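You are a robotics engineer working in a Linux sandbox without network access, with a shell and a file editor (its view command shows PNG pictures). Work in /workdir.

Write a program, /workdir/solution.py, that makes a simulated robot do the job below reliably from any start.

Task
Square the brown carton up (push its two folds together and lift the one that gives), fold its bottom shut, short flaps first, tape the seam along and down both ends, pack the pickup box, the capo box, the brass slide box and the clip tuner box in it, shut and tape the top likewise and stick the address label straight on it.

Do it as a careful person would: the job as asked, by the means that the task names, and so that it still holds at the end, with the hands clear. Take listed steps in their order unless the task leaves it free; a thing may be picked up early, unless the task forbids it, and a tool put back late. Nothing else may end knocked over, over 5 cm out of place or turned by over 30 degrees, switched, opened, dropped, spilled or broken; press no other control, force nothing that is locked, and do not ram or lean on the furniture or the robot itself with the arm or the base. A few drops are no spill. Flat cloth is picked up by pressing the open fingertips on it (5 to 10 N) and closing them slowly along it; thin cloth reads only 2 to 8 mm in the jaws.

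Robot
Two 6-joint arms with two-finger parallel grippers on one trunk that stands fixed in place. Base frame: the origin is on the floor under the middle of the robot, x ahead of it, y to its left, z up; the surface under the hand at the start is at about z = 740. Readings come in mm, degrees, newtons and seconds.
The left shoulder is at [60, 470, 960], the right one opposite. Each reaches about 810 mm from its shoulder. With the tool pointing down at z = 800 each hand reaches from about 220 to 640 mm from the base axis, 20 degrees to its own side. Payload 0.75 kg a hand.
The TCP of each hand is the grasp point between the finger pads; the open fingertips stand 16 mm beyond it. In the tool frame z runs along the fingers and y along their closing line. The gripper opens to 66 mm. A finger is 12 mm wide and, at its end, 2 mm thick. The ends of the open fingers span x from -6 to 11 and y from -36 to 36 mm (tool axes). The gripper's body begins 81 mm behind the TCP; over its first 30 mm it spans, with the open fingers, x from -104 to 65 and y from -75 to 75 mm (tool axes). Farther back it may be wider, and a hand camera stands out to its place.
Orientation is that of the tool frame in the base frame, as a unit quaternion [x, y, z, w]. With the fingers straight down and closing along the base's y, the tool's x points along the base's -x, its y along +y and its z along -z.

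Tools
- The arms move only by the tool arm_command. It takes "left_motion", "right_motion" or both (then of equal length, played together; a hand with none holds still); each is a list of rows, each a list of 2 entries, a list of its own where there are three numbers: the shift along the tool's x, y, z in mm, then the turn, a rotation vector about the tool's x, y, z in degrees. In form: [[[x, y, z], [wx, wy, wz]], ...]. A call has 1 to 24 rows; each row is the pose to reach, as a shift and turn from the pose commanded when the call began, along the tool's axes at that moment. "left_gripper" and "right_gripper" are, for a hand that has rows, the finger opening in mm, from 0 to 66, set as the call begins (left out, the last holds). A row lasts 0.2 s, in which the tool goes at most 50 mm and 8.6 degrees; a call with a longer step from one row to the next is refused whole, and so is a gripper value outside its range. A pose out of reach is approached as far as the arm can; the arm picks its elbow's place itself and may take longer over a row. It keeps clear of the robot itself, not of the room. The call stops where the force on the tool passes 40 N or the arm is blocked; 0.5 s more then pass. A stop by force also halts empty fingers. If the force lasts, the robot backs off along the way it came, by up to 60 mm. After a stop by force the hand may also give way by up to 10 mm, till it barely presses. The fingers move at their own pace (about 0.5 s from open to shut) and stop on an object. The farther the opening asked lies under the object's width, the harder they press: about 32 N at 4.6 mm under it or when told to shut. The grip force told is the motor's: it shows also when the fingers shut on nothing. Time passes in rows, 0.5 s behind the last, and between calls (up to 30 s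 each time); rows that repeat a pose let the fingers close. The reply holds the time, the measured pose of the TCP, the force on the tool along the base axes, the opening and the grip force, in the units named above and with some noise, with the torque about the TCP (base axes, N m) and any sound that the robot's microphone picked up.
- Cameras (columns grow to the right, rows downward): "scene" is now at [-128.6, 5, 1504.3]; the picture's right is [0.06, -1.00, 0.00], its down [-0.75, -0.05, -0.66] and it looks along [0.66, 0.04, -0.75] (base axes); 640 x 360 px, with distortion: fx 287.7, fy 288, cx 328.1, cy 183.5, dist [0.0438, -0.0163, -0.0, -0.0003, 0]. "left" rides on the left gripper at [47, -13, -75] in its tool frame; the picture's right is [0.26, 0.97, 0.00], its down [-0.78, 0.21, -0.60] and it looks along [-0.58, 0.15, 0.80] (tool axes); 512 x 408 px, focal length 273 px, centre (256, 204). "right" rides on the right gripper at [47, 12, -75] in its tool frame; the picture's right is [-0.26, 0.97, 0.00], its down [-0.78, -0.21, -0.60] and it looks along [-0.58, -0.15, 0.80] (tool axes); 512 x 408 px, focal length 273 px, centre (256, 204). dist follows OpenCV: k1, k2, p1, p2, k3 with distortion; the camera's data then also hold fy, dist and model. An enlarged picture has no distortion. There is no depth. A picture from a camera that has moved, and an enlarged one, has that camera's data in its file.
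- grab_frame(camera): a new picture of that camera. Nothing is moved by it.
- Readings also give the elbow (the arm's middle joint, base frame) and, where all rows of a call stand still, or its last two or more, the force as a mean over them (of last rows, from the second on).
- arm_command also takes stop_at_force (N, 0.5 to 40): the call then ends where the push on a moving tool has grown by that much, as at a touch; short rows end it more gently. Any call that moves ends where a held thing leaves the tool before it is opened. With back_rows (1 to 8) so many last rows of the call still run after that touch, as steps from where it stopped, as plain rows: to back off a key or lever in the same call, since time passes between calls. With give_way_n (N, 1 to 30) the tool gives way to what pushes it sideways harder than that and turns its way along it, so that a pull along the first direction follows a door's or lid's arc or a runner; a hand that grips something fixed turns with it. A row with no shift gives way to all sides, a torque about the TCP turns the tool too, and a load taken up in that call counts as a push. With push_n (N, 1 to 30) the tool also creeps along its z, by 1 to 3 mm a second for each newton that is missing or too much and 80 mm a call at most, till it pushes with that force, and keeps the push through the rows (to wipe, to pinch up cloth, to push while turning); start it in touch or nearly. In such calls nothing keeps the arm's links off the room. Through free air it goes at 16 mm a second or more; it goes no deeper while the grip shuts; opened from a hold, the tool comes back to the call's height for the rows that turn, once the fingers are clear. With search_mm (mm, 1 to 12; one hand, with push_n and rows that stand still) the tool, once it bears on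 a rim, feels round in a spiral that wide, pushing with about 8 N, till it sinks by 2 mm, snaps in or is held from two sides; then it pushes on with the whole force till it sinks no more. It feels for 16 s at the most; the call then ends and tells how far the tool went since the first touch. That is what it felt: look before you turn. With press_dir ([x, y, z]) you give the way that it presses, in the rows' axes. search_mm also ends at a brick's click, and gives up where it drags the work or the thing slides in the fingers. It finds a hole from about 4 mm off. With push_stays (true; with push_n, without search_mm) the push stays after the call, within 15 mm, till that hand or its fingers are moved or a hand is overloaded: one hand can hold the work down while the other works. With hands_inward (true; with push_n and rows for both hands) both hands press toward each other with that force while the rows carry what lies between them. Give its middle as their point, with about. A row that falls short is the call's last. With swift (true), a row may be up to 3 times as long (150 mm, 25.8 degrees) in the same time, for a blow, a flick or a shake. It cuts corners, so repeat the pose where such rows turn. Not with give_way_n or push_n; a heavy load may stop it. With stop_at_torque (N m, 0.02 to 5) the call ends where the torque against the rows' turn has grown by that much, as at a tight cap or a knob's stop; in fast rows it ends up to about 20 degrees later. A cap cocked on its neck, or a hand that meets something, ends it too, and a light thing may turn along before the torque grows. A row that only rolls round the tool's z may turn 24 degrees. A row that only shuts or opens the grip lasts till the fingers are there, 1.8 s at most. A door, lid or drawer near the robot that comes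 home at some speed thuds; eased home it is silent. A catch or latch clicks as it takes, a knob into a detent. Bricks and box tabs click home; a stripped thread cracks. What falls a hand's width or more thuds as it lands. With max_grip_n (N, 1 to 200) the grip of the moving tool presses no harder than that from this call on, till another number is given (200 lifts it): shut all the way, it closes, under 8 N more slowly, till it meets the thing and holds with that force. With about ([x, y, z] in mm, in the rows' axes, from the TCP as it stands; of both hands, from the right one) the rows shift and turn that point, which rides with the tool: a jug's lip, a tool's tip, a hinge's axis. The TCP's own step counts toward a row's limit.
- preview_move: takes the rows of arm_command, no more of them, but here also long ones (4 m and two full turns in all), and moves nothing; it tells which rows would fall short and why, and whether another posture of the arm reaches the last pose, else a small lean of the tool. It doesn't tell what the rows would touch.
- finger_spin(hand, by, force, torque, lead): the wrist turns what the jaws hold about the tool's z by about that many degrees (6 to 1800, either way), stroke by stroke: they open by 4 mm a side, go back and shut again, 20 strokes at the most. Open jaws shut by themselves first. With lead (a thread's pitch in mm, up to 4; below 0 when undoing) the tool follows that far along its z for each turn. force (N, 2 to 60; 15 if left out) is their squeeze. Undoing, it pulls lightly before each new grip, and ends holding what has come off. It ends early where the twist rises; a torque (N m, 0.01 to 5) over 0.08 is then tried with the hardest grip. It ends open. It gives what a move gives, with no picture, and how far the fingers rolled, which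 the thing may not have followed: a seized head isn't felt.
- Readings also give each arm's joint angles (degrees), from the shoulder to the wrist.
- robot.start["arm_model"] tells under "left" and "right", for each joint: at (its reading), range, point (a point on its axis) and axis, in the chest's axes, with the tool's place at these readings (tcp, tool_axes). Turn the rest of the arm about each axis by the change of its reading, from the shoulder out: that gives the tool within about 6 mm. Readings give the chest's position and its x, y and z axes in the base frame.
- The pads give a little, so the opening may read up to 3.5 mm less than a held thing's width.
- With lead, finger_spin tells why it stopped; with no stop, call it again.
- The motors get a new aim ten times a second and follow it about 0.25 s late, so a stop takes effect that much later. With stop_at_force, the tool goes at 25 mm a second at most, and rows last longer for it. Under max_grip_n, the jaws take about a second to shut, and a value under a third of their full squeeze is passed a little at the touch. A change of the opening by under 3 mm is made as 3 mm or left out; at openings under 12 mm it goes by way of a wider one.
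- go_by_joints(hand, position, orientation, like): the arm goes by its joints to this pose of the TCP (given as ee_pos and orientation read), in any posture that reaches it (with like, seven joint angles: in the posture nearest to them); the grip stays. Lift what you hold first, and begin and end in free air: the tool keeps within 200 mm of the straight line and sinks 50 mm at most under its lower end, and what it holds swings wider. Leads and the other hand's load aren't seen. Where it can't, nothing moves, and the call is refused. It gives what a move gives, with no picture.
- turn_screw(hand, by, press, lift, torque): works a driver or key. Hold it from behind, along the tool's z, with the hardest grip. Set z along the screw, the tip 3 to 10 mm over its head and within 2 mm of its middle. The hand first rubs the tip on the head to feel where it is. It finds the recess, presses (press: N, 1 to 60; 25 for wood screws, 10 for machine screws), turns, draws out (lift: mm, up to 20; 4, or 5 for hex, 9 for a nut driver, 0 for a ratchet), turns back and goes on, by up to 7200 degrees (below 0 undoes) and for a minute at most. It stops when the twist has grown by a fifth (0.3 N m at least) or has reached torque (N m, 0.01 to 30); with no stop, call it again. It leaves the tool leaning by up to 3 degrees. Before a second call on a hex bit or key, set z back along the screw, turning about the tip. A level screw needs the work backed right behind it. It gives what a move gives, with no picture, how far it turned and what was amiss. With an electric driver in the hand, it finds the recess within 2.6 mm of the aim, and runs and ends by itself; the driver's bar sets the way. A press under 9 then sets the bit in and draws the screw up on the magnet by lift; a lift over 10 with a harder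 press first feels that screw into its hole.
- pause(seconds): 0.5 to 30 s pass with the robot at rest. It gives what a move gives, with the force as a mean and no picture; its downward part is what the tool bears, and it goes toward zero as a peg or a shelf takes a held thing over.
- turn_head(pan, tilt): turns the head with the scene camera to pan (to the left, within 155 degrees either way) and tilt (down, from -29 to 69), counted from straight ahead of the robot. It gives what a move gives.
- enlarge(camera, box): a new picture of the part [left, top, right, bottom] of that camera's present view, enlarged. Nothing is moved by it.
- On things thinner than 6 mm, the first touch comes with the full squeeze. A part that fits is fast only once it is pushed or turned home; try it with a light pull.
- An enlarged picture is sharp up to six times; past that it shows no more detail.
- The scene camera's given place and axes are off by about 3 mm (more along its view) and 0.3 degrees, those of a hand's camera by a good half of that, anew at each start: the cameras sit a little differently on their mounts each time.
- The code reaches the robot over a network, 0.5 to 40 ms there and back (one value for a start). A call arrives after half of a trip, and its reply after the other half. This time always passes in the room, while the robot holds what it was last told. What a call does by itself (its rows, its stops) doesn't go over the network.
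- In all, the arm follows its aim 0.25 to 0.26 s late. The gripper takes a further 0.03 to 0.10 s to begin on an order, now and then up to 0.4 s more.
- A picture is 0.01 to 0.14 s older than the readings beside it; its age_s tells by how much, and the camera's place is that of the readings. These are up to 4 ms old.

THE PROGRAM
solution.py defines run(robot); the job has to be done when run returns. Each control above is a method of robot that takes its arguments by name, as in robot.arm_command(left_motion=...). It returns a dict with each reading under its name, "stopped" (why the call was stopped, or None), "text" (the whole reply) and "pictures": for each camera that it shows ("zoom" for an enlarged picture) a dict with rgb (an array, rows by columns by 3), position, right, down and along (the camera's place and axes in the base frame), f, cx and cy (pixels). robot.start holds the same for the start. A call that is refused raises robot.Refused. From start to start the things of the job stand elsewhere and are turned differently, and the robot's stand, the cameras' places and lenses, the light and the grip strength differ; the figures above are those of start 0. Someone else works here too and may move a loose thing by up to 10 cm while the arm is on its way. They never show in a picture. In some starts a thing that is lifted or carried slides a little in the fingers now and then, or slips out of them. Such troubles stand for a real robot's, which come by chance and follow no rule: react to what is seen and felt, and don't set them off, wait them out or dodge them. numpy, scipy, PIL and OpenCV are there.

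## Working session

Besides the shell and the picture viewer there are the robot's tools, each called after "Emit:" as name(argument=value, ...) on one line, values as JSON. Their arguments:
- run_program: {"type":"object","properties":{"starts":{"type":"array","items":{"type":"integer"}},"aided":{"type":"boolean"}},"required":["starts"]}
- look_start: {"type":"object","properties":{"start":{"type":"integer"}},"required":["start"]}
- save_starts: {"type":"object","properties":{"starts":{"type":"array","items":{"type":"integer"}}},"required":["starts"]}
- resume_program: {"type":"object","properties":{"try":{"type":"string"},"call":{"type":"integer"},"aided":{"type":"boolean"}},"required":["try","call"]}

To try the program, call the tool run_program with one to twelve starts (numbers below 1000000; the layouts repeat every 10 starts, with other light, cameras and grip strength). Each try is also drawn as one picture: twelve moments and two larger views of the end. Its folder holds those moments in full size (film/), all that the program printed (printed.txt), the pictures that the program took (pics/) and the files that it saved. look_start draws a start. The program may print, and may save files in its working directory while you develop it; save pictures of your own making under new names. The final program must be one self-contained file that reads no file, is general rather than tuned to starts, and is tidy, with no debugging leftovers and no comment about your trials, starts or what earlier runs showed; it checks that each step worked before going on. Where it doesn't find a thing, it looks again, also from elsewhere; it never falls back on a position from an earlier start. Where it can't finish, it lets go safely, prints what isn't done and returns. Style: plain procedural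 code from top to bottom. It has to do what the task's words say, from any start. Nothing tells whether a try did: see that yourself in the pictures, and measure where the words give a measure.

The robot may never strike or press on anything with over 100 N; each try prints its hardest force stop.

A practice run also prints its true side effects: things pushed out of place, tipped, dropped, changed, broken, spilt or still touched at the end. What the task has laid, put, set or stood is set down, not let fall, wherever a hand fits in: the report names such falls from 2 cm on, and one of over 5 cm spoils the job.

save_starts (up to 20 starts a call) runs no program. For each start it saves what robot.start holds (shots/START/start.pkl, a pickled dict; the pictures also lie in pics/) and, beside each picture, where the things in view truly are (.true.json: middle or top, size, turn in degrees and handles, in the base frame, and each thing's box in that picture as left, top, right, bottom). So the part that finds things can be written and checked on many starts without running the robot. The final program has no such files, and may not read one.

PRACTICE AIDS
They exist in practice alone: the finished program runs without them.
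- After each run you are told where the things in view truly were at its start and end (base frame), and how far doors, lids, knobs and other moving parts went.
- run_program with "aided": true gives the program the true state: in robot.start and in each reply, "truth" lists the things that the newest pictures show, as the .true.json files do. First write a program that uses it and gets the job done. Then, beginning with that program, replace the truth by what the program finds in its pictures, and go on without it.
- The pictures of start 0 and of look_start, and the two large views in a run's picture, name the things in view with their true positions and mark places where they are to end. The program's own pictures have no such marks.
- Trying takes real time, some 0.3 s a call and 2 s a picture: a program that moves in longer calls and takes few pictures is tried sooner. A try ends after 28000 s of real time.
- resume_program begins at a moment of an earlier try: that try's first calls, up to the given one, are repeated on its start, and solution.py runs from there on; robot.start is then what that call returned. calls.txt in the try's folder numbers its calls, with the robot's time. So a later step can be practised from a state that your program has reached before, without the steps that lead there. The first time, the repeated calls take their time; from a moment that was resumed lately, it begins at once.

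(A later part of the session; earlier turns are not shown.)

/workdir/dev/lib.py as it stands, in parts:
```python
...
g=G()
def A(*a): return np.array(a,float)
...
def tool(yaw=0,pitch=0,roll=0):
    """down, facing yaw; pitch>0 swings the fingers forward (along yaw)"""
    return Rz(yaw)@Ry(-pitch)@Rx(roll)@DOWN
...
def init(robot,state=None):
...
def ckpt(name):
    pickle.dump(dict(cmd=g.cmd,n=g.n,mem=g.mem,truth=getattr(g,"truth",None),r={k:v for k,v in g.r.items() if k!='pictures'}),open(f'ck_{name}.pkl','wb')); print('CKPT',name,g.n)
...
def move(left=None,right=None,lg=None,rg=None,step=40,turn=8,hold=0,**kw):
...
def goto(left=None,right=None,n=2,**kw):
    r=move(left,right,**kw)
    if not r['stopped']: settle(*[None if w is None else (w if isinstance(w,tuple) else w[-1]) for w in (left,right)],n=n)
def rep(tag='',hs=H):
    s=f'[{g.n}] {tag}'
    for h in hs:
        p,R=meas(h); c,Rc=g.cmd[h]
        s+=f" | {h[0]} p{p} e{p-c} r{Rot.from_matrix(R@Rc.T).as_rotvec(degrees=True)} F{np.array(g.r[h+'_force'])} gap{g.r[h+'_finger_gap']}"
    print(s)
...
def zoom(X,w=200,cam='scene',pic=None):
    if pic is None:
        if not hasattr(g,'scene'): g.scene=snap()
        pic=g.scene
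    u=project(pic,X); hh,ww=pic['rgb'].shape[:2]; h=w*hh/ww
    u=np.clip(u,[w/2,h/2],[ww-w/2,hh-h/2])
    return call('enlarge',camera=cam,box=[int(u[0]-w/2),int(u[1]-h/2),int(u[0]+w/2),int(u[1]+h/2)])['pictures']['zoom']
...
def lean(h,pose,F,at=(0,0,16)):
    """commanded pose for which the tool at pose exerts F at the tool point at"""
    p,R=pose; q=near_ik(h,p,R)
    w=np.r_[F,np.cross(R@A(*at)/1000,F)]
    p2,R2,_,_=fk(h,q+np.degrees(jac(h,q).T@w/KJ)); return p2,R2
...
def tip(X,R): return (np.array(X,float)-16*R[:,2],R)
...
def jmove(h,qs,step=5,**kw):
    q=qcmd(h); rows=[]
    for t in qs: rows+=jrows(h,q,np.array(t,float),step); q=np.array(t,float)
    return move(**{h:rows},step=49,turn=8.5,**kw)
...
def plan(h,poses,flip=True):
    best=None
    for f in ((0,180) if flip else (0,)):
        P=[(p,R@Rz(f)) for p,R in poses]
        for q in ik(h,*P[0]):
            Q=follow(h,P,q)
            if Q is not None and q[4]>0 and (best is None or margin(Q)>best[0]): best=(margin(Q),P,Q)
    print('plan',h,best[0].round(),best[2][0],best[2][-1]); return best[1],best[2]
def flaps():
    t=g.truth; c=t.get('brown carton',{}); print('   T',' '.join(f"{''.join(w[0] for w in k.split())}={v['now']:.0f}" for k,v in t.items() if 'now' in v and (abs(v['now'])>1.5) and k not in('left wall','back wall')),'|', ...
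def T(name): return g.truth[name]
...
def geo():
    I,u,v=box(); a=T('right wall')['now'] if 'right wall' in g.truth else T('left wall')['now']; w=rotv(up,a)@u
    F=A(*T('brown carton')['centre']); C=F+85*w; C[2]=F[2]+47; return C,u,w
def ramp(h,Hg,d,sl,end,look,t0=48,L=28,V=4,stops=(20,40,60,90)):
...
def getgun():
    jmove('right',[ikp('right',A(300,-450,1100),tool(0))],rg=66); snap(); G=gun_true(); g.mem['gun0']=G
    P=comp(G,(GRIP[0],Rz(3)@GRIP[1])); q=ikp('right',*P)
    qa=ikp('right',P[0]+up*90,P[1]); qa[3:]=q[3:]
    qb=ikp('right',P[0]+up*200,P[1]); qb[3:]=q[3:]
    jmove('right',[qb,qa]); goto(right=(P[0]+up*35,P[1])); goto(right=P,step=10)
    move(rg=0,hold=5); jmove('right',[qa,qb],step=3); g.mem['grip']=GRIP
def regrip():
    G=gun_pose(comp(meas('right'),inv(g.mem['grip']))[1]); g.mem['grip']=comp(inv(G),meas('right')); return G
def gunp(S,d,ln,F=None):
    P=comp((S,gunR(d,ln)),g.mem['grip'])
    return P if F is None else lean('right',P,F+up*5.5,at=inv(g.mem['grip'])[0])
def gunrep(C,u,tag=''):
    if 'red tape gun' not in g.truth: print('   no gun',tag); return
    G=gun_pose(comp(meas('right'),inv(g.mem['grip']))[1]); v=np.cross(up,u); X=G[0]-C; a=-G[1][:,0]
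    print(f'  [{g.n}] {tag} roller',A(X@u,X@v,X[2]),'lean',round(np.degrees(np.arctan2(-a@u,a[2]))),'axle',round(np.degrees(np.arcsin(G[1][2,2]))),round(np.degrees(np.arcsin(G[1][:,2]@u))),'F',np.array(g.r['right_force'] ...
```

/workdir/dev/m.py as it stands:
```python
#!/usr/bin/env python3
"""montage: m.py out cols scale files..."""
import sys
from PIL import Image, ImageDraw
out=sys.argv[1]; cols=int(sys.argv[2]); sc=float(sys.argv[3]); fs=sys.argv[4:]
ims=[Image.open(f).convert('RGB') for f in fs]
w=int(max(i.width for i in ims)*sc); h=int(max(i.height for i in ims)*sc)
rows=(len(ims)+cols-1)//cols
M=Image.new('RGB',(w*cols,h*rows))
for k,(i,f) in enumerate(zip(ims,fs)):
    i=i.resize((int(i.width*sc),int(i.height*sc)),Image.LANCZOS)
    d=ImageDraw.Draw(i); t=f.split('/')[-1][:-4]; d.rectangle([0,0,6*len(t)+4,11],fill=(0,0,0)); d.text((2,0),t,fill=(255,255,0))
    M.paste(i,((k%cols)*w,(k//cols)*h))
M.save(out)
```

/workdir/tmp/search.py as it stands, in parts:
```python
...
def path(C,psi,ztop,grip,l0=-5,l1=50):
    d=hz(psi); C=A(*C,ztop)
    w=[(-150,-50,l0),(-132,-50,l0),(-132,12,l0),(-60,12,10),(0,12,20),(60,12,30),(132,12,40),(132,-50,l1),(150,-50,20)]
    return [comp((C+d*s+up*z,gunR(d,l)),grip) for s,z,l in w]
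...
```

```bash
cd /workdir; echo ------; cat solution.py; echo ------; wc -l dev/*.py
```

```text
------
import sys; sys.path.insert(0,'/workdir/dev')
from lib import *
def look(): zoom(A(430,-140,940),260); flaps()
def run(robot):
    init(robot,'/workdir/runs/042_start0/ck_long.pkl'); look()
    C,u,v=geo(); ramp('left',C+85*v-40*u+4*up,-np.cross(up,u),u*.65,90,lambda:0,V=6,stops=()); look()
    C,u,v=geo(); yaw=T('brown carton')['yaw']
    def hold(z): return tip(C-70*u+up*(z+6),tool(yaw,40))
    P,Q=plan('left',[hold(z) for z in (90,0)],flip=False)
    jmove('left',[Q[0]],lg=66); goto(left=P[0]); off=g.cmd['left'][0]-P[0][0]-3*up
    move(left=lean('left',(P[1][0]+off,P[1][1]),-9*up),step=10,hold=1); rep('',['left']); look(); ckpt('shut')
    getgun(); look(); ckpt('gun')
    C,u,v=geo(); C[2]=928; g.mem['C']=(C,u)
    S=C+u*(122+12+25)-up*50
    P,Q=plan('right',[gunp(S+up*60+u*20,-u,0),gunp(S,-u,-10),gunp(C+134*u,-u,0),gunp(C+120*u+12*up,-u,35),gunp(C-120*u+12*up,-u,45),gunp(C-134*u-50*up,-u,60)],flip=False)
    jmove('right',[Q[0]]); goto(right=P[1]); look(); regrip(); gunrep(C,u); goto(right=gunp(S,-u,-10)); look(); gunrep(C,u); ckpt('start')
------
   35 dev/dry.py
   32 dev/exp_hold.py
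   19 dev/exp_standup.py
   40 dev/exp_turn90.py
   29 dev/geo.py
   39 dev/kin.py
  290 dev/lib.py
   14 dev/m.py
   12 dev/plot.py
   34 dev/stiff.py
  544 total
```

```bash
cd /workdir; cat dev/lib.py; cat dev/kin.py; cat dev/dry.py
```

```text
import sys, os, pickle, time
sys.path.insert(0,'/workdir/dev')
import numpy as np, cv2
from scipy.spatial.transform import Rotation as Rot
from geo import *
from kin import *
np.set_printoptions(precision=1,suppress=True,linewidth=160)
H=('left','right')
DOWN=np.diag([-1.,1,-1])
import builtins
def print(*a):
    with open('out.txt','a') as f: builtins.print(*a,file=f)
class G: pass
g=G()
def A(*a): return np.array(a,float)
def unit(v): v=np.asarray(v,float); return v/np.linalg.norm(v)
def tool(yaw=0,pitch=0,roll=0):
    """down, facing yaw; pitch>0 swings the fingers forward (along yaw)"""
    return Rz(yaw)@Ry(-pitch)@Rx(roll)@DOWN
def call(name,**kw):
    g.n+=1
    r=getattr(g.robot,name)(**kw)
    if 'left_ee_pos' in r: g.r=r
    if 'truth' in r and r['pictures']: g.truth={t['name'].replace('brown carton ',''):t for t in r['truth']}
    return r
def meas(h): return np.array(g.r[h+'_ee_pos']),Rot.from_quat(g.r[h+'_orientation']).as_matrix()
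def init(robot,state=None):
    g.robot=robot; g.r=robot.start; g.n=0; g.mem={}
    if 'truth' in robot.start: g.truth={t['name'].replace('brown carton ',''):t for t in robot.start['truth']}
    if isinstance(state,tuple):
        with open(f'/workdir/runs/{state[0]}/log.pkl','rb') as f:
            while 1:
                try: n,cmd,r=pickle.load(f)
                except EOFError: break
                if n<=state[1]: g.cmd=cmd; g.r=r
        g.n=state[1]
    elif state:
        d=pickle.load(open(state,'rb')); g.cmd=d['cmd']; g.n=d['n']; g.mem=d['mem']; g.r=d['r']
    else: g.cmd={h:meas(h) for h in H}
def ckpt(name):
    pickle.dump(dict(cmd=g.cmd,n=g.n,mem=g.mem,truth=getattr(g,"truth",None),r={k:v for k,v in g.r.items() if k!='pictures'}),open(f'ck_{name}.pkl','wb')); print('CKPT',name,g.n)
def jgo(h,p,R,like=None):
    kw={} if like is None else dict(like=list(map(float,like)))
    r=call('go_by_joints',hand=h,position=list(map(float,p)),orientation=Rot.from_matrix(R).as_quat().tolist(),**kw)
    g.cmd[h]=(np.array(p,float),R); 
    if r['stopped']: print('jgo stopped',r['stopped']); g.cmd[h]=meas(h)
    return r
def move(left=None,right=None,lg=None,rg=None,step=40,turn=8,hold=0,**kw):
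    ways={h:([w] if isinstance(w,tuple) else list(w)) for h,w in (('left',left),('right',right)) if w is not None}
    for h,gr in (('left',lg),('right',rg)):
        if gr is not None and h not in ways: ways[h]=[g.cmd[h]]
    n=max(len(w) for w in ways.values())
    for h in ways: ways[h]=[g.cmd[h]]+ways[h]+[ways[h][-1]]*(n-len(ways[h]))
    rows={h:[] for h in ways}
    for i in range(n):
        k=1; seg={}
        for h,w in ways.items():
            (p0,R0),(p1,R1)=w[i],w[i+1]; p0=np.array(p0,float); p1=np.array(p1,float); rv=Rot.from_matrix(R0.T@R1).as_rotvec()
            seg[h]=(p0,R0,p1,rv); k=max(k,int(np.ceil(np.linalg.norm(p1-p0)/step)),int(np.ceil(np.degrees(np.linalg.norm(rv))/turn)))
        for h,(p0,R0,p1,rv) in seg.items():
            rows[h]+=[(p0+(p1-p0)*j/k,R0@Rot.from_rotvec(rv*j/k).as_matrix()) for j in range(1,k+1)]
    for h in rows: rows[h]+=[rows[h][-1]]*hold
    N=len(next(iter(rows.values())))
    for a in range(0,N,24):
        args=dict(kw)
        for h,rw in rows.items():
            p0,R0=g.cmd[h]
            args[h+'_motion']=[[(R0.T@(p-p0)).tolist(),Rot.from_matrix(R0.T@R).as_rotvec(degrees=True).tolist()] for p,R in rw[a:a+24]]
        if a==0:
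            if lg is not None: args['left_gripper']=lg
            if rg is not None: args['right_gripper']=rg
        r=call('arm_command',**args)
        for h,rw in rows.items(): g.cmd[h]=rw[a:a+24][-1]
        if not r['stopped'] and 'push_n' not in kw:
            with open('log.pkl','ab') as f: pickle.dump((g.n,dict(g.cmd),{k:v for k,v in r.items() if k not in('pictures','text')}),f)
        short=[h for h in rows if any(k.startswith(h+' hand out of reach') for k in r)]
        if short:
            for h in rows: g.cmd[h]=meas(h)
            r['stopped']='short'
        if r['stopped']:
            print('  STOP',r['stopped'])
            for h in rows: g.cmd[h]=meas(h)
            break
    extra=[k for k in r if not any(k.startswith(x) for x in ('left_','right_','chest','head','time_s','text','stopped','pictures','truth','left joints','right joints','stops so'))]
    for k in extra: print('  NOTE',k,':',r[k])
    return r
def settle(left=None,right=None,n=2,tol=1.0):
    for _ in range(n):
        w={}
        for h,t in (('left',left),('right',right)):
            if t is None: continue
            p,R=meas(h); e=t[0]-p; dR=t[1]@R.T
            if np.linalg.norm(e)>tol or Rot.from_matrix(dR).magnitude()>0.01: w[h]=(g.cmd[h][0]+e,dR@g.cmd[h][1])
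        if not w: return
        move(**w)
def goto(left=None,right=None,n=2,**kw):
    r=move(left,right,**kw)
    if not r['stopped']: settle(*[None if w is None else (w if isinstance(w,tuple) else w[-1]) for w in (left,right)],n=n)
def rep(tag='',hs=H):
    s=f'[{g.n}] {tag}'
    for h in hs:
        p,R=meas(h); c,Rc=g.cmd[h]
        s+=f" | {h[0]} p{p} e{p-c} r{Rot.from_matrix(R@Rc.T).as_rotvec(degrees=True)} F{np.array(g.r[h+'_force'])} gap{g.r[h+'_finger_gap']}"
    print(s)
def snap(cam='scene'): return call('grab_frame',camera=cam)['pictures'][cam]
def zoom(X,w=200,cam='scene',pic=None):
    if pic is None:
        if not hasattr(g,'scene'): g.scene=snap()
        pic=g.scene
    u=project(pic,X); hh,ww=pic['rgb'].shape[:2]; h=w*hh/ww
    u=np.clip(u,[w/2,h/2],[ww-w/2,hh-h/2])
    return call('enlarge',camera=cam,box=[int(u[0]-w/2),int(u[1]-h/2),int(u[0]+w/2),int(u[1]+h/2)])['pictures']['zoom']
def head(pan,tilt):
    call('turn_head',pan=pan,tilt=tilt); g.scene=snap(); return g.scene
def tru():
    t=g.truth; s=''
    for k,v in t.items():
        if 'now' in v: s+=f" {''.join(w[0] for w in k.split())}={v['now']:.0f}"
    c=t.get('brown carton')
    print('   T',s,'| carton',c and (c['centre'],c['yaw'],c['tilt']),'| inside',t.get('inside',{}).get('top'))
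KJ=A(80,250,250,60,100,20)
def jac(h,q):
    p,R,_,_=fk(h,q); J=np.zeros((6,6))
    for i in range(6):
        d=np.zeros(6); d[i]=1e-3; p2,R2,_,_=fk(h,q+d)
        J[:3,i]=(p2-p)/1000/np.radians(1e-3); J[3:,i]=Rot.from_matrix(R2@R.T).as_rotvec()/np.radians(1e-3)
    return J
def qnow(h): return np.array(g.r[h+'_joint angles'])[[0,1,3,4,5,6]]
def near_ik(h,p,R):
    c=ik(h,p,R); q=qnow(h)
    return min(c,key=lambda x:abs(x-q).sum()) if c else None
def lean(h,pose,F,at=(0,0,16)):
    """commanded pose for which the tool at pose exerts F at the tool point at"""
    p,R=pose; q=near_ik(h,p,R)
    w=np.r_[F,np.cross(R@A(*at)/1000,F)]
    p2,R2,_,_=fk(h,q+np.degrees(jac(h,q).T@w/KJ)); return p2,R2
def sh(h,d): return (g.cmd[h][0]+d,g.cmd[h][1])
def tip(X,R): return (np.array(X,float)-16*R[:,2],R)
up=A(0,0,1)
def hz(a): return A(np.cos(np.radians(a)),np.sin(np.radians(a)),0)
def gunR(d,lean):
    X=-(up*np.cos(np.radians(lean))+d*np.sin(np.radians(lean))); Z=np.cross(up,d); return np.column_stack([X,np.cross(Z,X),Z])
def comp(a,b): return (a[0]+a[1]@b[0],a[1]@b[1])
def inv(a): return (-a[1].T@a[0],a[1].T)
def gun_true():
    t=g.truth['red tape gun']; R=Rz(t['yaw']); return (A(*t['centre'])+R@A(141.5,-50.5,0),R)
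def q7(q): return [q[0],q[1],0,q[2],q[3],q[4],q[5]]
def follow(h,poses,q):
    out=[]
    for p,R in poses:
        c=ik(h,p,R)
        if not c: return None
        n=min(c,key=lambda x:abs(x-q).sum())
        if out and abs(n-q).max()>60: return None
        q=n; out.append(q)
    return np.array(out)
def jstart(h,poses):
    best=None
    for q in ik(h,*poses[0]):
        Q=follow(h,poses,q)
        if Q is None: continue
        m=min((Q-LIM[:,0]).min(),(LIM[:,1]-Q).min(),abs(Q[:,4]).min())
        if best is None or m>best[0]: best=(m,Q)
    print('jstart margin',best[0],best[1][0],best[1][-1])
    return jgo(h,*poses[0],like=q7(best[1][0]))
def qcmd(h): return near_ik(h,*g.cmd[h])
def jrows(h,q0,q1,step=5):
    n=max(1,int(np.ceil(max(abs(q1-q0).max(),abs((q1-q0)[:3]).max()*1.5)/step)))
    return [fk(h,q0+(q1-q0)*k/n)[:2] for k in range(1,n+1)]
def jmove(h,qs,step=5,**kw):
    q=qcmd(h); rows=[]
    for t in qs: rows+=jrows(h,q,np.array(t,float),step); q=np.array(t,float)
    return move(**{h:rows},step=49,turn=8.5,**kw)
def ikp(h,p,R,sg=1):
    import kin
    L=kin.LIM.copy(); kin.LIM[:]=[[-999,999]]*6; c=ik(h,p,R); kin.LIM[:]=L
    return [q for q in c if q[4]*sg>0][0]
CAM={'left':(A(47,-13,-75),np.column_stack([unit(A(.26,.97,0)),unit(A(-.78,.21,-.6)),unit(A(-.58,.15,.8))])),
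     'right':(A(47,12,-75),np.column_stack([unit(A(-.26,.97,0)),unit(A(-.78,-.21,-.6)),unit(A(-.58,-.15,.8))]))}
for h in H:
    U,_,Vt=np.linalg.svd(CAM[h][1]); CAM[h]=(CAM[h][0],U@Vt)
def campose(h,C,X,roll=0):
    a=unit(np.array(X,float)-C); r=unit(np.cross(a,up)); R=np.column_stack([r,np.cross(a,r),a])@Rz(roll)
    return comp((np.array(C,float),R),inv(CAM[h]))
def watch(h,C,X):
    best=None
    for roll in range(0,360,15):
        P=campose(h,C,X,roll)
        for q in ik(h,*P):
            m=min((q-LIM[:,0]).min(),(LIM[:,1]-q).min(),abs(q[4])*2,40)-0.05*abs(q-qnow(h)).sum()-0.1*min(roll,360-roll)
            if q[4]>0 and (best is None or m>best[0]): best=(m,q,roll)
    print('watch',best); jmove(h,[best[1]])
def upright(pic):
    r=pic['right']; d=pic['down']; a=np.degrees(np.arctan2(-r[2],-d[2])); im=pic['rgb']; hh,ww=im.shape[:2]
    return cv2.warpAffine(im,cv2.getRotationMatrix2D((ww/2,hh/2),-a,1),(ww,hh))
def see(h,X,w=250,tag=''):
    pic=snap(h); z=zoom(X,w,h,pic); cv2.imwrite(f'v{g.n:03d}{tag}.png',upright(z)[...,::-1])
from scipy.optimize import least_squares
def gun_pose(R0):
    t=g.truth['red tape gun']; c=A(*t['centre']); v=A(*t['handles'][0])-c
    def f(w):
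        R=Rot.from_rotvec(w).as_matrix()@R0
        return np.r_[R@A(-93.8,-16.9,0)-v,(np.degrees(np.arccos(R[2,2]))-t['tilt'])*1.6,((np.degrees(np.arctan2(R[1,0],R[0,0]))-t['yaw']+180)%360-180)*1.6*np.hypot(R[0,0],R[1,0]),w*.5]
    R=Rot.from_rotvec(least_squares(f,np.zeros(3)).x).as_matrix()@R0
    return c+R@A(141.5,-50.5,0),R
def both(ws,**kw): return move(**{h:[w[h] for w in ws] for h in H},**kw)
def pads(C,u,a,out,F,al0=35,half=123):
    al=al0*np.cos(np.radians(a))-10*abs(np.sin(np.radians(a)))
    d=Rot.from_rotvec(u*np.radians(a)).apply(-up); w={}
    for h,s in (('left',1),('right',-1)):
        z=s*u*np.cos(np.radians(al))+d*np.sin(np.radians(al)); x=unit(d-z*(d@z)); R=np.column_stack([x,np.cross(z,x),z])
        w[h]=tip(C-s*u*(half+out+3),R)
        if F: w[h]=lean(h,w[h],s*u*F)
    return w
def frame(z,y): z=unit(z); y=unit(y-z*(y@z)); return np.column_stack([np.cross(y,z),y,z])
def rotv(ax,a): return Rot.from_rotvec(unit(ax)*np.radians(a)).as_matrix()
def margin(Q): return min((Q-LIM[:,0]).min(),(LIM[:,1]-Q).min(),abs(Q[:,4]).min(),Q[:,2].min()-30)
def plan(h,poses,flip=True):
    best=None
    for f in ((0,180) if flip else (0,)):
        P=[(p,R@Rz(f)) for p,R in poses]
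        for q in ik(h,*P[0]):
            Q=follow(h,P,q)
            if Q is not None and q[4]>0 and (best is None or margin(Q)>best[0]): best=(margin(Q),P,Q)
    print('plan',h,best[0].round(),best[2][0],best[2][-1]); return best[1],best[2]
def flaps():
    t=g.truth; c=t.get('brown carton',{}); print('   T',' '.join(f"{''.join(w[0] for w in k.split())}={v['now']:.0f}" for k,v in t.items() if 'now' in v and (abs(v['now'])>1.5) and k not in('left wall','back wall')),'|',c.get('centre'),c.get('yaw'),c.get('tilt'),*[v for k,v in t.items() if 'tape' in k and 'gun' not in k])
def T(name): return g.truth[name]
def box(side='bottom'):
    """centre at long hinge level, u (front wall axis), v from visible truth"""
    t=g.truth; c=t['brown carton']; u=hz(c['yaw'])
    I=A(*t['inside']['top']); return I,u,np.cross(up,u)
def fold(h,Hg,d,sl,end,look,pinch=True,a1=45,gap=40):
    """Hg hinge point, d inward, sl: horizontal vector along hinge * sin(slant), fingers point along it"""
    n=lambda a:up*np.cos(np.radians(a))+d*np.sin(np.radians(a))
    c=np.sqrt(1-sl@sl); sg=np.sign(np.cross(d,-up)@-sl)
    def ori(t): return frame(-n(t)*c+sl,sg*n(t+90))
    def pose(a,rho=72): return (Hg+rho*n(a)+(rho-72)*0,ori(a))
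    def fp(a,t,o=0):
        R=ori(t); return (Hg+57*n(a)-(2+o)*n(a+90)+gap/2*n(t+90)-16*R[:,2],R)
    way=[fp(a,max(0,a1+5-(a-a1-5)*1.2)) for a in range(a1+5,end+1,5)]
    if pinch:
        P,Q=plan(h,[(pose(0)[0]-ori(0)[:,2]*55,ori(0)),pose(0)]+[pose(a) for a in range(0,a1+1,15)]+way,flip=False)
        jmove(h,[ikp(h,P[0][0]+A(0,0,40)-unit(sl)*60,P[0][1]),Q[0]],**{h[0]+'g':50})
        goto(**{h:P[0]}); move(**{h:sh(h,P[1][0]-P[0][0])},step=15); settle(**{h:P[1]},n=1)
        off=g.cmd[h][0]-P[1][0]-3*up; o=lambda p:(p[0]+off,p[1])
        move(**{h[0]+'g':0},hold=3)
        move(**{h:[o(pose(b)) for b in range(5,a1+1,5)]},step=10); rep('45',[h]); look()
    else:
        o=lambda p:p; way=[fp(a,0) for a in range(50,end+1,5)]
        jmove(h,[ikp(h,way[0][0]+A(0,0,110),way[0][1])],**{h[0]+'g':gap}); goto(**{h:(way[0][0]+up*30-d*10,way[0][1])})
    move(**{h:[o(p) for p in way],h[0]+'g':gap},step=10,hold=2); rep('end',[h]); look()
    move(**{h:[sh(h,up*60),sh(h,up*150-unit(sl)*50)]},step=15); look()
def geo():
    I,u,v=box(); a=T('right wall')['now'] if 'right wall' in g.truth else T('left wall')['now']; w=rotv(up,a)@u
    F=A(*T('brown carton')['centre']); C=F+85*w; C[2]=F[2]+47; return C,u,w
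def ramp(h,Hg,d,sl,end,look,t0=48,L=28,V=4,stops=(20,40,60,90)):
    n=lambda a:up*np.cos(np.radians(a))+d*np.sin(np.radians(a))
    c=np.sqrt(1-sl@sl); sg=np.sign(np.cross(d,-up)@-sl)
    def pose(a,dz=0):
        t=np.interp(a,[40,100],[t0,0]); R=frame(-n(t)*c+sl,sg*n(t+90)); b=max(a,t+22)
        return tip(Hg+85*n(a)-L*n(b)-3*n(b+90)+up*dz,R)
    As=list(range(0,end+1,5))
    P,Q=plan(h,[pose(0,25)]+[pose(a) for a in As],flip=False)
    jmove(h,[ikp(h,P[0][0]+A(0,0,40)-unit(sl)*60,P[0][1]),Q[0]],**{h[0]+'g':0})
    goto(**{h:P[0]}); off=g.cmd[h][0]-P[0][0]-3*up; rep('ready',[h]); look()
    way=[lean(h,(p[0]+off,p[1]),-up*V+d*1.5) for p in P[1:]]
    i=0
    for s in list(stops)+[end]:
        j=As.index(s)+1
        if j>i: move(**{h:way[i:j]},step=8,hold=1); rep(str(s),[h]); look()
        i=j
    move(**{h:[sh(h,up*60),sh(h,up*160-unit(sl)*50)]},step=15); look()
GRIP=(A(-188,33.6,0),tool(180,-42))
def getgun():
    jmove('right',[ikp('right',A(300,-450,1100),tool(0))],rg=66); snap(); G=gun_true(); g.mem['gun0']=G
    P=comp(G,(GRIP[0],Rz(3)@GRIP[1])); q=ikp('right',*P)
    qa=ikp('right',P[0]+up*90,P[1]); qa[3:]=q[3:]
    qb=ikp('right',P[0]+up*200,P[1]); qb[3:]=q[3:]
    jmove('right',[qb,qa]); goto(right=(P[0]+up*35,P[1])); goto(right=P,step=10)
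    move(rg=0,hold=5); jmove('right',[qa,qb],step=3); g.mem['grip']=GRIP
def regrip():
    G=gun_pose(comp(meas('right'),inv(g.mem['grip']))[1]); g.mem['grip']=comp(inv(G),meas('right')); return G
def gunp(S,d,ln,F=None):
    P=comp((S,gunR(d,ln)),g.mem['grip'])
    return P if F is None else lean('right',P,F+up*5.5,at=inv(g.mem['grip'])[0])
def gunrep(C,u,tag=''):
    if 'red tape gun' not in g.truth: print('   no gun',tag); return
    G=gun_pose(comp(meas('right'),inv(g.mem['grip']))[1]); v=np.cross(up,u); X=G[0]-C; a=-G[1][:,0]
    print(f'  [{g.n}] {tag} roller',A(X@u,X@v,X[2]),'lean',round(np.degrees(np.arctan2(-a@u,a[2]))),'axle',round(np.degrees(np.arcsin(G[1][2,2]))),round(np.degrees(np.arcsin(G[1][:,2]@u))),'F',np.array(g.r['right_force']))
import numpy as np
from scipy.spatial.transform import Rotation as Rot
def Rz(a): return Rot.from_euler('z',a,degrees=True).as_matrix()
def Ry(a): return Rot.from_euler('y',a,degrees=True).as_matrix()
def Rx(a): return Rot.from_euler('x',a,degrees=True).as_matrix()
SG={'left':-1,'right':1}
L1,L2,L3,OFF=305.9,300.0,199.7,11.3
LIM=np.array([[-175,175],[-104,70],[2,178],[-175,175],[-105,126],[-175,175]])
def fk(hand,q):
    q=np.array(q,float)
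    if len(q)==7: q=q[[0,1,3,4,5,6]]
    s=SG[hand]; S=np.array([60,-470*s,960.])
    R=Rz(s*q[0]); E=S+R@Ry(q[1]+OFF)@[0,0,L1]
    R=R@Ry(q[1]+q[2]); W=E+R@[0,0,L2]
    R=R@Rz(s*q[3])@Ry(q[4])@Rz(s*q[5])
    return W+R@[0,0,L3],R,E,W
def ik(hand,p,R):
    s=SG[hand]; S=np.array([60,-470*s,960.]); W=np.array(p)-R[:,2]*L3-S
    d=np.linalg.norm(W)
    if d>L1+L2-0.01 : return []
    q1=np.degrees(np.arctan2(W[1],W[0])); el=np.degrees(np.arctan2(np.hypot(W[0],W[1]),W[2]))
    a=np.degrees(np.arccos(np.clip((L1**2+d*d-L2**2)/(2*L1*d),-1,1))); b=np.degrees(np.arccos(np.clip((L2**2+d*d-L1**2)/(2*L2*d),-1,1)))
    q2=el-a-OFF; q4=el+b-q2
    M=(Rz(q1)@Ry(q2+q4)).T@R
    q6=np.degrees(np.arccos(np.clip(M[2,2],-1,1))); q5=np.degrees(np.arctan2(M[1,2],M[0,2])); q7=np.degrees(np.arctan2(M[2,1],-M[2,0]))
    w=lambda a:(a+180)%360-180
    out=[]
    for c in ((q5,q6,q7),(w(q5+180),-q6,w(q7+180))):
        q=np.array([s*q1,q2,q4,s*c[0],c[1],s*c[2]])
        if np.all(q>=LIM[:,0]) and np.all(q<=LIM[:,1]): out.append(q)
    return out
if __name__=='__main__':
    import pickle
    for s in range(4):
        d=pickle.load(open(f'/workdir/shots/{s}/start.pkl','rb'))
        for h in ('left','right'):
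            p,R,E,W=fk(h,d[h+'_joint angles']); Rm=Rot.from_quat(d[h+'_orientation']).as_matrix()
            print(np.round(p-d[h+'_ee_pos'],1),np.round(Rot.from_matrix(Rm.T@R).as_rotvec(degrees=True),1),np.round(E-d[h+'_elbow'],1),np.round(ik(h,d[h+'_ee_pos'],Rm),1),d[h+'_joint angles'])
    p,R,E,W=fk('right',[-15.4, 42.7, 0.0, 65.0, 20.7, 74.7, -91.2]); print(p,Rot.from_matrix(R).as_quat(),'[588.1, -544.9, 861.2] [-0.563, 0.808, 0.12, 0.126]')
#!/usr/bin/env python3
"""dry run of solution.py with ideal arms; argv[1] = checkpoint (for truth and joints)"""
import sys,os,pickle,runpy,builtins; sys.path.insert(0,'/workdir/dev')
os.makedirs('/tmp/dry',exist_ok=True); os.chdir('/tmp/dry')
if os.path.exists('out.txt'): os.remove('out.txt')
from lib import *
import lib
st=pickle.load(open('/workdir/shots/0/start.pkl','rb')); ck=pickle.load(open('/workdir/'+sys.argv[1],'rb'))
truth=ck.get('truth') or {'brown carton':dict(centre=[385,-143,876],yaw=-42,tilt=90),'right wall':dict(now=88),'inside':dict(top=[443,-79,921])}
truth.setdefault('red tape gun',dict(centre=[516,-443,769],yaw=5,tilt=0,handles=[[424,-468,769]]))
lib.gun_pose=lambda R0: comp(meas('right'),inv(g.mem['grip']))
class Fake:
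    def __init__(s):
        s.r=dict(ck['r']); s.r['pictures']={}; s.r['stopped']=None; s.start=dict(s.r); s.cmd=dict(ck['cmd']); s.r.pop('truth',None)
    def pic(s,k): r=dict(s.r); r['pictures']={k:st['pictures']['scene']}; r['truth']=[dict(v,name=n) for n,v in truth.items()]; return r
    def grab_frame(s,camera): return s.pic(camera)
    def enlarge(s,camera,box): return s.pic('zoom')
    def pause(s,**k): return dict(s.r)
    def turn_head(s,**k): return dict(s.r)
    def put(s,h,p,R,q=None):
        q0=np.array(s.r[h+'_joint angles'])[[0,1,3,4,5,6]] if q is None else np.array(q)[[0,1,3,4,5,6]]; c=ik(h,p,R)
        if not c: builtins.print('!! out of reach',h,p,'call',g.n); return False
        n=min(c,key=lambda x:abs(x-q0).sum())
        if q is None and abs(n-q0).max()>35: builtins.print('!! jump',h,q0,n,'call',g.n)
        s.r[h+'_joint angles']=q7(n); s.r[h+'_ee_pos']=list(p); s.r[h+'_orientation']=list(Rot.from_matrix(R).as_quat()); s.cmd[h]=(p,R); return True
    def arm_command(s,**k):
        for h in H:
            p0,R0=s.cmd[h]
            for d,w in k.get(h+'_motion',[]):
                if not s.put(h,p0+R0@d,R0@Rot.from_rotvec(w,degrees=True).as_matrix()): raise SystemExit
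        return dict(s.r)
    def go_by_joints(s,hand,position,orientation,like=None):
        s.put(hand,np.array(position),Rot.from_quat(orientation).as_matrix(),like or s.r[hand+'_joint angles']); return dict(s.r)
try: runpy.run_path('/workdir/solution.py')['run'](Fake()); builtins.print('dry ok')
finally: os.system('grep -E "^(plan|watch|jstart)" out.txt')
```

```bash
cd /workdir; cat > solution.py <<'EOF'
import sys; sys.path.insert(0,'/workdir/dev')
from lib import *
def look(): zoom(A(430,-140,940),260); flaps()
def run(robot):
    init(robot,'/workdir/runs/042_start0/ck_long.pkl'); look()
    C,u,v=geo(); ramp('left',C+85*v-40*u+4*up,-np.cross(up,u),u*.65,90,lambda:0,V=6,stops=()); look()
    C,u,v=geo(); yaw=T('brown carton')['yaw']
    def hold(z): return tip(C-70*u+up*(z+6),tool(yaw,40))
    P,Q=plan('left',[hold(z) for z in (90,0)],flip=False)
    jmove('left',[Q[0]],lg=66); goto(left=P[0]); off=g.cmd['left'][0]-P[0][0]-3*up
    move(left=lean('left',(P[1][0]+off,P[1][1]),-9*up),step=10,hold=1); rep('',['left']); look(); ckpt('shut')
    getgun(); look(); ckpt('gun')
    C,u,v=geo(); C[2]=928; g.mem['C']=(C,u)
    S=C+u*(122+12+25)-up*50
    P,Q=plan('right',[gunp(S+up*60+u*20,-u,0),gunp(S,-u,-10)],flip=False)
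    jmove('right',[Q[0]]); goto(right=P[1]); look(); regrip(); gunrep(C,u); goto(right=gunp(S,-u,-10)); look(); gunrep(C,u); ckpt('start')
EOF
python3 dev/dry.py runs/042_start0/ck_long.pkl; cat dev/o.sh dev/v.sh
```

```text
plan left 12.0 [ 68.8  39.9  52.4 -58.8  74.1  23.4] [ 67.5  39.4  62.3 -33.6  49.5  43.2]
plan left 29.0 [ 69.8  31.2  59.1 -24.5  57.   40.2] [ 69.8  34.   71.6 -30.5  43.4  49.4]
plan right 41.0 [ 12.4  14.5  70.9  34.2  59.4 -48.9] [  9.   19.7  76.6  44.8  58.4 -55.2]
dry ok
#!/bin/bash
# o.sh [cols scale pattern]: print last run's out.txt and montage its pictures
cd /workdir; D=$(ls -d runs/* | sort -V | tail -1); echo $D; cat $D/out.txt 2>/dev/null
[ -n "$1" ] && dev/m.py tmp/a.png $1 $2 $(ls $D/pics/*${3:-zoom}*.png | sort -V)
exit 0
#!/bin/bash
cd /workdir; D=$(ls -d runs/* | sort -V | tail -1); echo $D; cat $D/out.txt 2>/dev/null | cut -c1-240
dev/m.py tmp/a.png ${1:-3} ${2:-1} $(find $D -name 'v[0-9]*.png' | sort -V)
```

Emit:
resume_program(try="042_start0", call=176, aided=true)

```text
start 0: the program crashed; ended at 204 s after 2 calls; force stops 0; side effects: none; picture: runs/043_start0/film.png
truly, at the start (base frame, mm): brown carton middle [452.0, 88.0, 742.0], turned -81.0 degrees; pickup box middle [623.0, 274.0, 758.0], turned -42.0 degrees; brown carton inside top [408.0, 81.0, 828.0], turned -81.0 degrees; capo box middle [549.0, -303.0, 753.0], turned 36.0 degrees; brass slide box middle [365.0, 306.0, 757.0], turned -17.0 degrees; clip tuner box middle [388.0, -270.0, 755.0], turned 7.0 degrees; address label middle [459.0, 448.0, 815.0], turned -105.0 degrees; brown carton back bottom flap middle [385.0, -94.0, 752.0], turned to 0.0 degrees (shut 90.0, open 0.0); brown carton left bottom flap middle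 [358.0, 109.0, 749.0], turned to 0.0 degrees (shut 90.0, open 0.0); brown carton front bottom flap middle [359.0, 74.0, 742.0], turned to 0.0 degrees (shut 90.0, open 0.0); brown carton left wall middle [447.0, 123.0, 749.0], turned to 2.0 degrees (shut 90.0, open 0.0); brown carton back wall middle [477.0, -80.0, 752.0], turned to 178.0 degrees (shut 90.0, open 0.0); label feeder middle [484.0, 441.0, 777.0], turned -105.0 degrees; brown carton left top flap middle [536.0, 136.0, 749.0], turned to 0.0 degrees (shut 90.0, open 0.0); brown carton front top flap middle [545.0, 102.0, 742.0], turned to 0.0 degrees (shut 90.0, open 0.0); brown carton back top flap middle [570.0, -66.0, 752.0], turned to 0.0 degrees (shut 90.0, open 0.0)
truly, at the end (base frame, mm): brown carton middle [348.0, -197.0, 876.0], turned -37.0 degrees; pickup box middle [623.0, 274.0, 758.0], turned -42.0 degrees; capo box middle [549.0, -303.0, 753.0], turned 36.0 degrees; brass slide box middle [353.0, 288.0, 757.0], turned -40.0 degrees; clip tuner box middle [382.0, -276.0, 755.0], turned 8.0 degrees; address label middle [459.0, 448.0, 815.0], turned -105.0 degrees; brown carton back bottom flap middle [446.0, -78.0, 966.0], turned to 27.3 degrees (shut 90.0, open 0.0); brown carton left bottom flap middle [339.0, -83.0, 924.0], turned to 88.8 degrees (shut 90.0, open 0.0); brown carton right bottom flap middle [466.0, -176.0, 925.0], turned to 88.2 degrees (shut 90.0, open 0.0); brown carton front bottom flap middle [369.0, -170.0, 954.0], turned to 51.9 degrees (shut 90.0, open 0.0); brown carton left wall middle [306.0, -56.0, 876.0], turned to 88.0 degrees (shut 90.0, open 0.0); brown carton right wall middle [500.0, -203.0, 876.0], turned to 88.0 degrees (shut 90.0, open 0.0); brown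 carton back wall middle [457.0, -62.0, 876.0], turned to 92.0 degrees (shut 90.0, open 0.0); brown carton right top flap middle [500.0, -203.0, 787.0], turned to -0.0 degrees (shut 90.0, open 0.0); brown carton left top flap middle [306.0, -56.0, 787.0], turned to 0.0 degrees (shut 90.0, open 0.0); brown carton front top flap middle [349.0, -196.0, 783.0], turned to 2.1 degrees (shut 90.0, open 0.0)
truly, parts that move: brown carton back bottom flap turns from 90 (shut) to 0 (open) degrees: 0 at the start, -1.2 to 53.6 on the way, 27.3 at the end; brown carton left bottom flap turns from 90 (shut) to 0 (open) degrees: 0 at the start, 0 to 89.7 on the way, 88.8 at the end; brown carton front bottom flap turns from 90 (shut) to 0 (open) degrees: 0 at the start, 0 to 90 on the way, 51.9 at the end; brown carton left wall turns from 90 (shut) to 0 (open) degrees: 2 at the start, 2 to 88.7 on the way, 88 at the end; brown carton back wall turns from 90 (shut) to 0 (open) degrees: 178 at the start, 91.3 to 178 on the way, 92 at the end; brown carton left top flap turns from 90 (shut) to 0 (open) degrees: 0 at the start, 0 to 0 on the way, 0 at the end; brown carton front top flap turns from 90 (shut) to 0 (open) degrees: 0 at the start, 0 to 2.1 on the way, 2.1 at the end; brown carton back top flap turns from 90 (shut) to 0 (open) degrees: 0 at the start, -1.6 to 3.3 on the way, -1.6 at the end
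Traceback (most recent call last):
  File "solution.py", line 6, in run
    C,u,v=geo(); ramp('left',C+85*v-40*u+4*up,-np.cross(up,u),u*.65,90,lambda:0,V=6,stops=()); look()
          ~~~^^
  File "/workdir/dev/lib.py", line 255, in geo
    I,u,v=box(); a=T('right wall')['now'] if 'right wall' in g.truth else T('left wall')['now']; w=rotv(up,a)@u
          ~~~^^
  File "/workdir/dev/lib.py", line 232, in box
    I=A(*t['inside']['top']); return I,u,np.cross(up,u)
         ~^^^^^^^^^^
KeyError: 'inside'
```

```bash
cd /workdir; dev/o.sh 3 0.7 | cut -c1-250
```

```text
runs/043_start0
   T bbf=27 lbf=89 rbf=88 fbf=52 rw=88 ftf=2 | [348.0, -197.0, 876.0] -37.0 90
```

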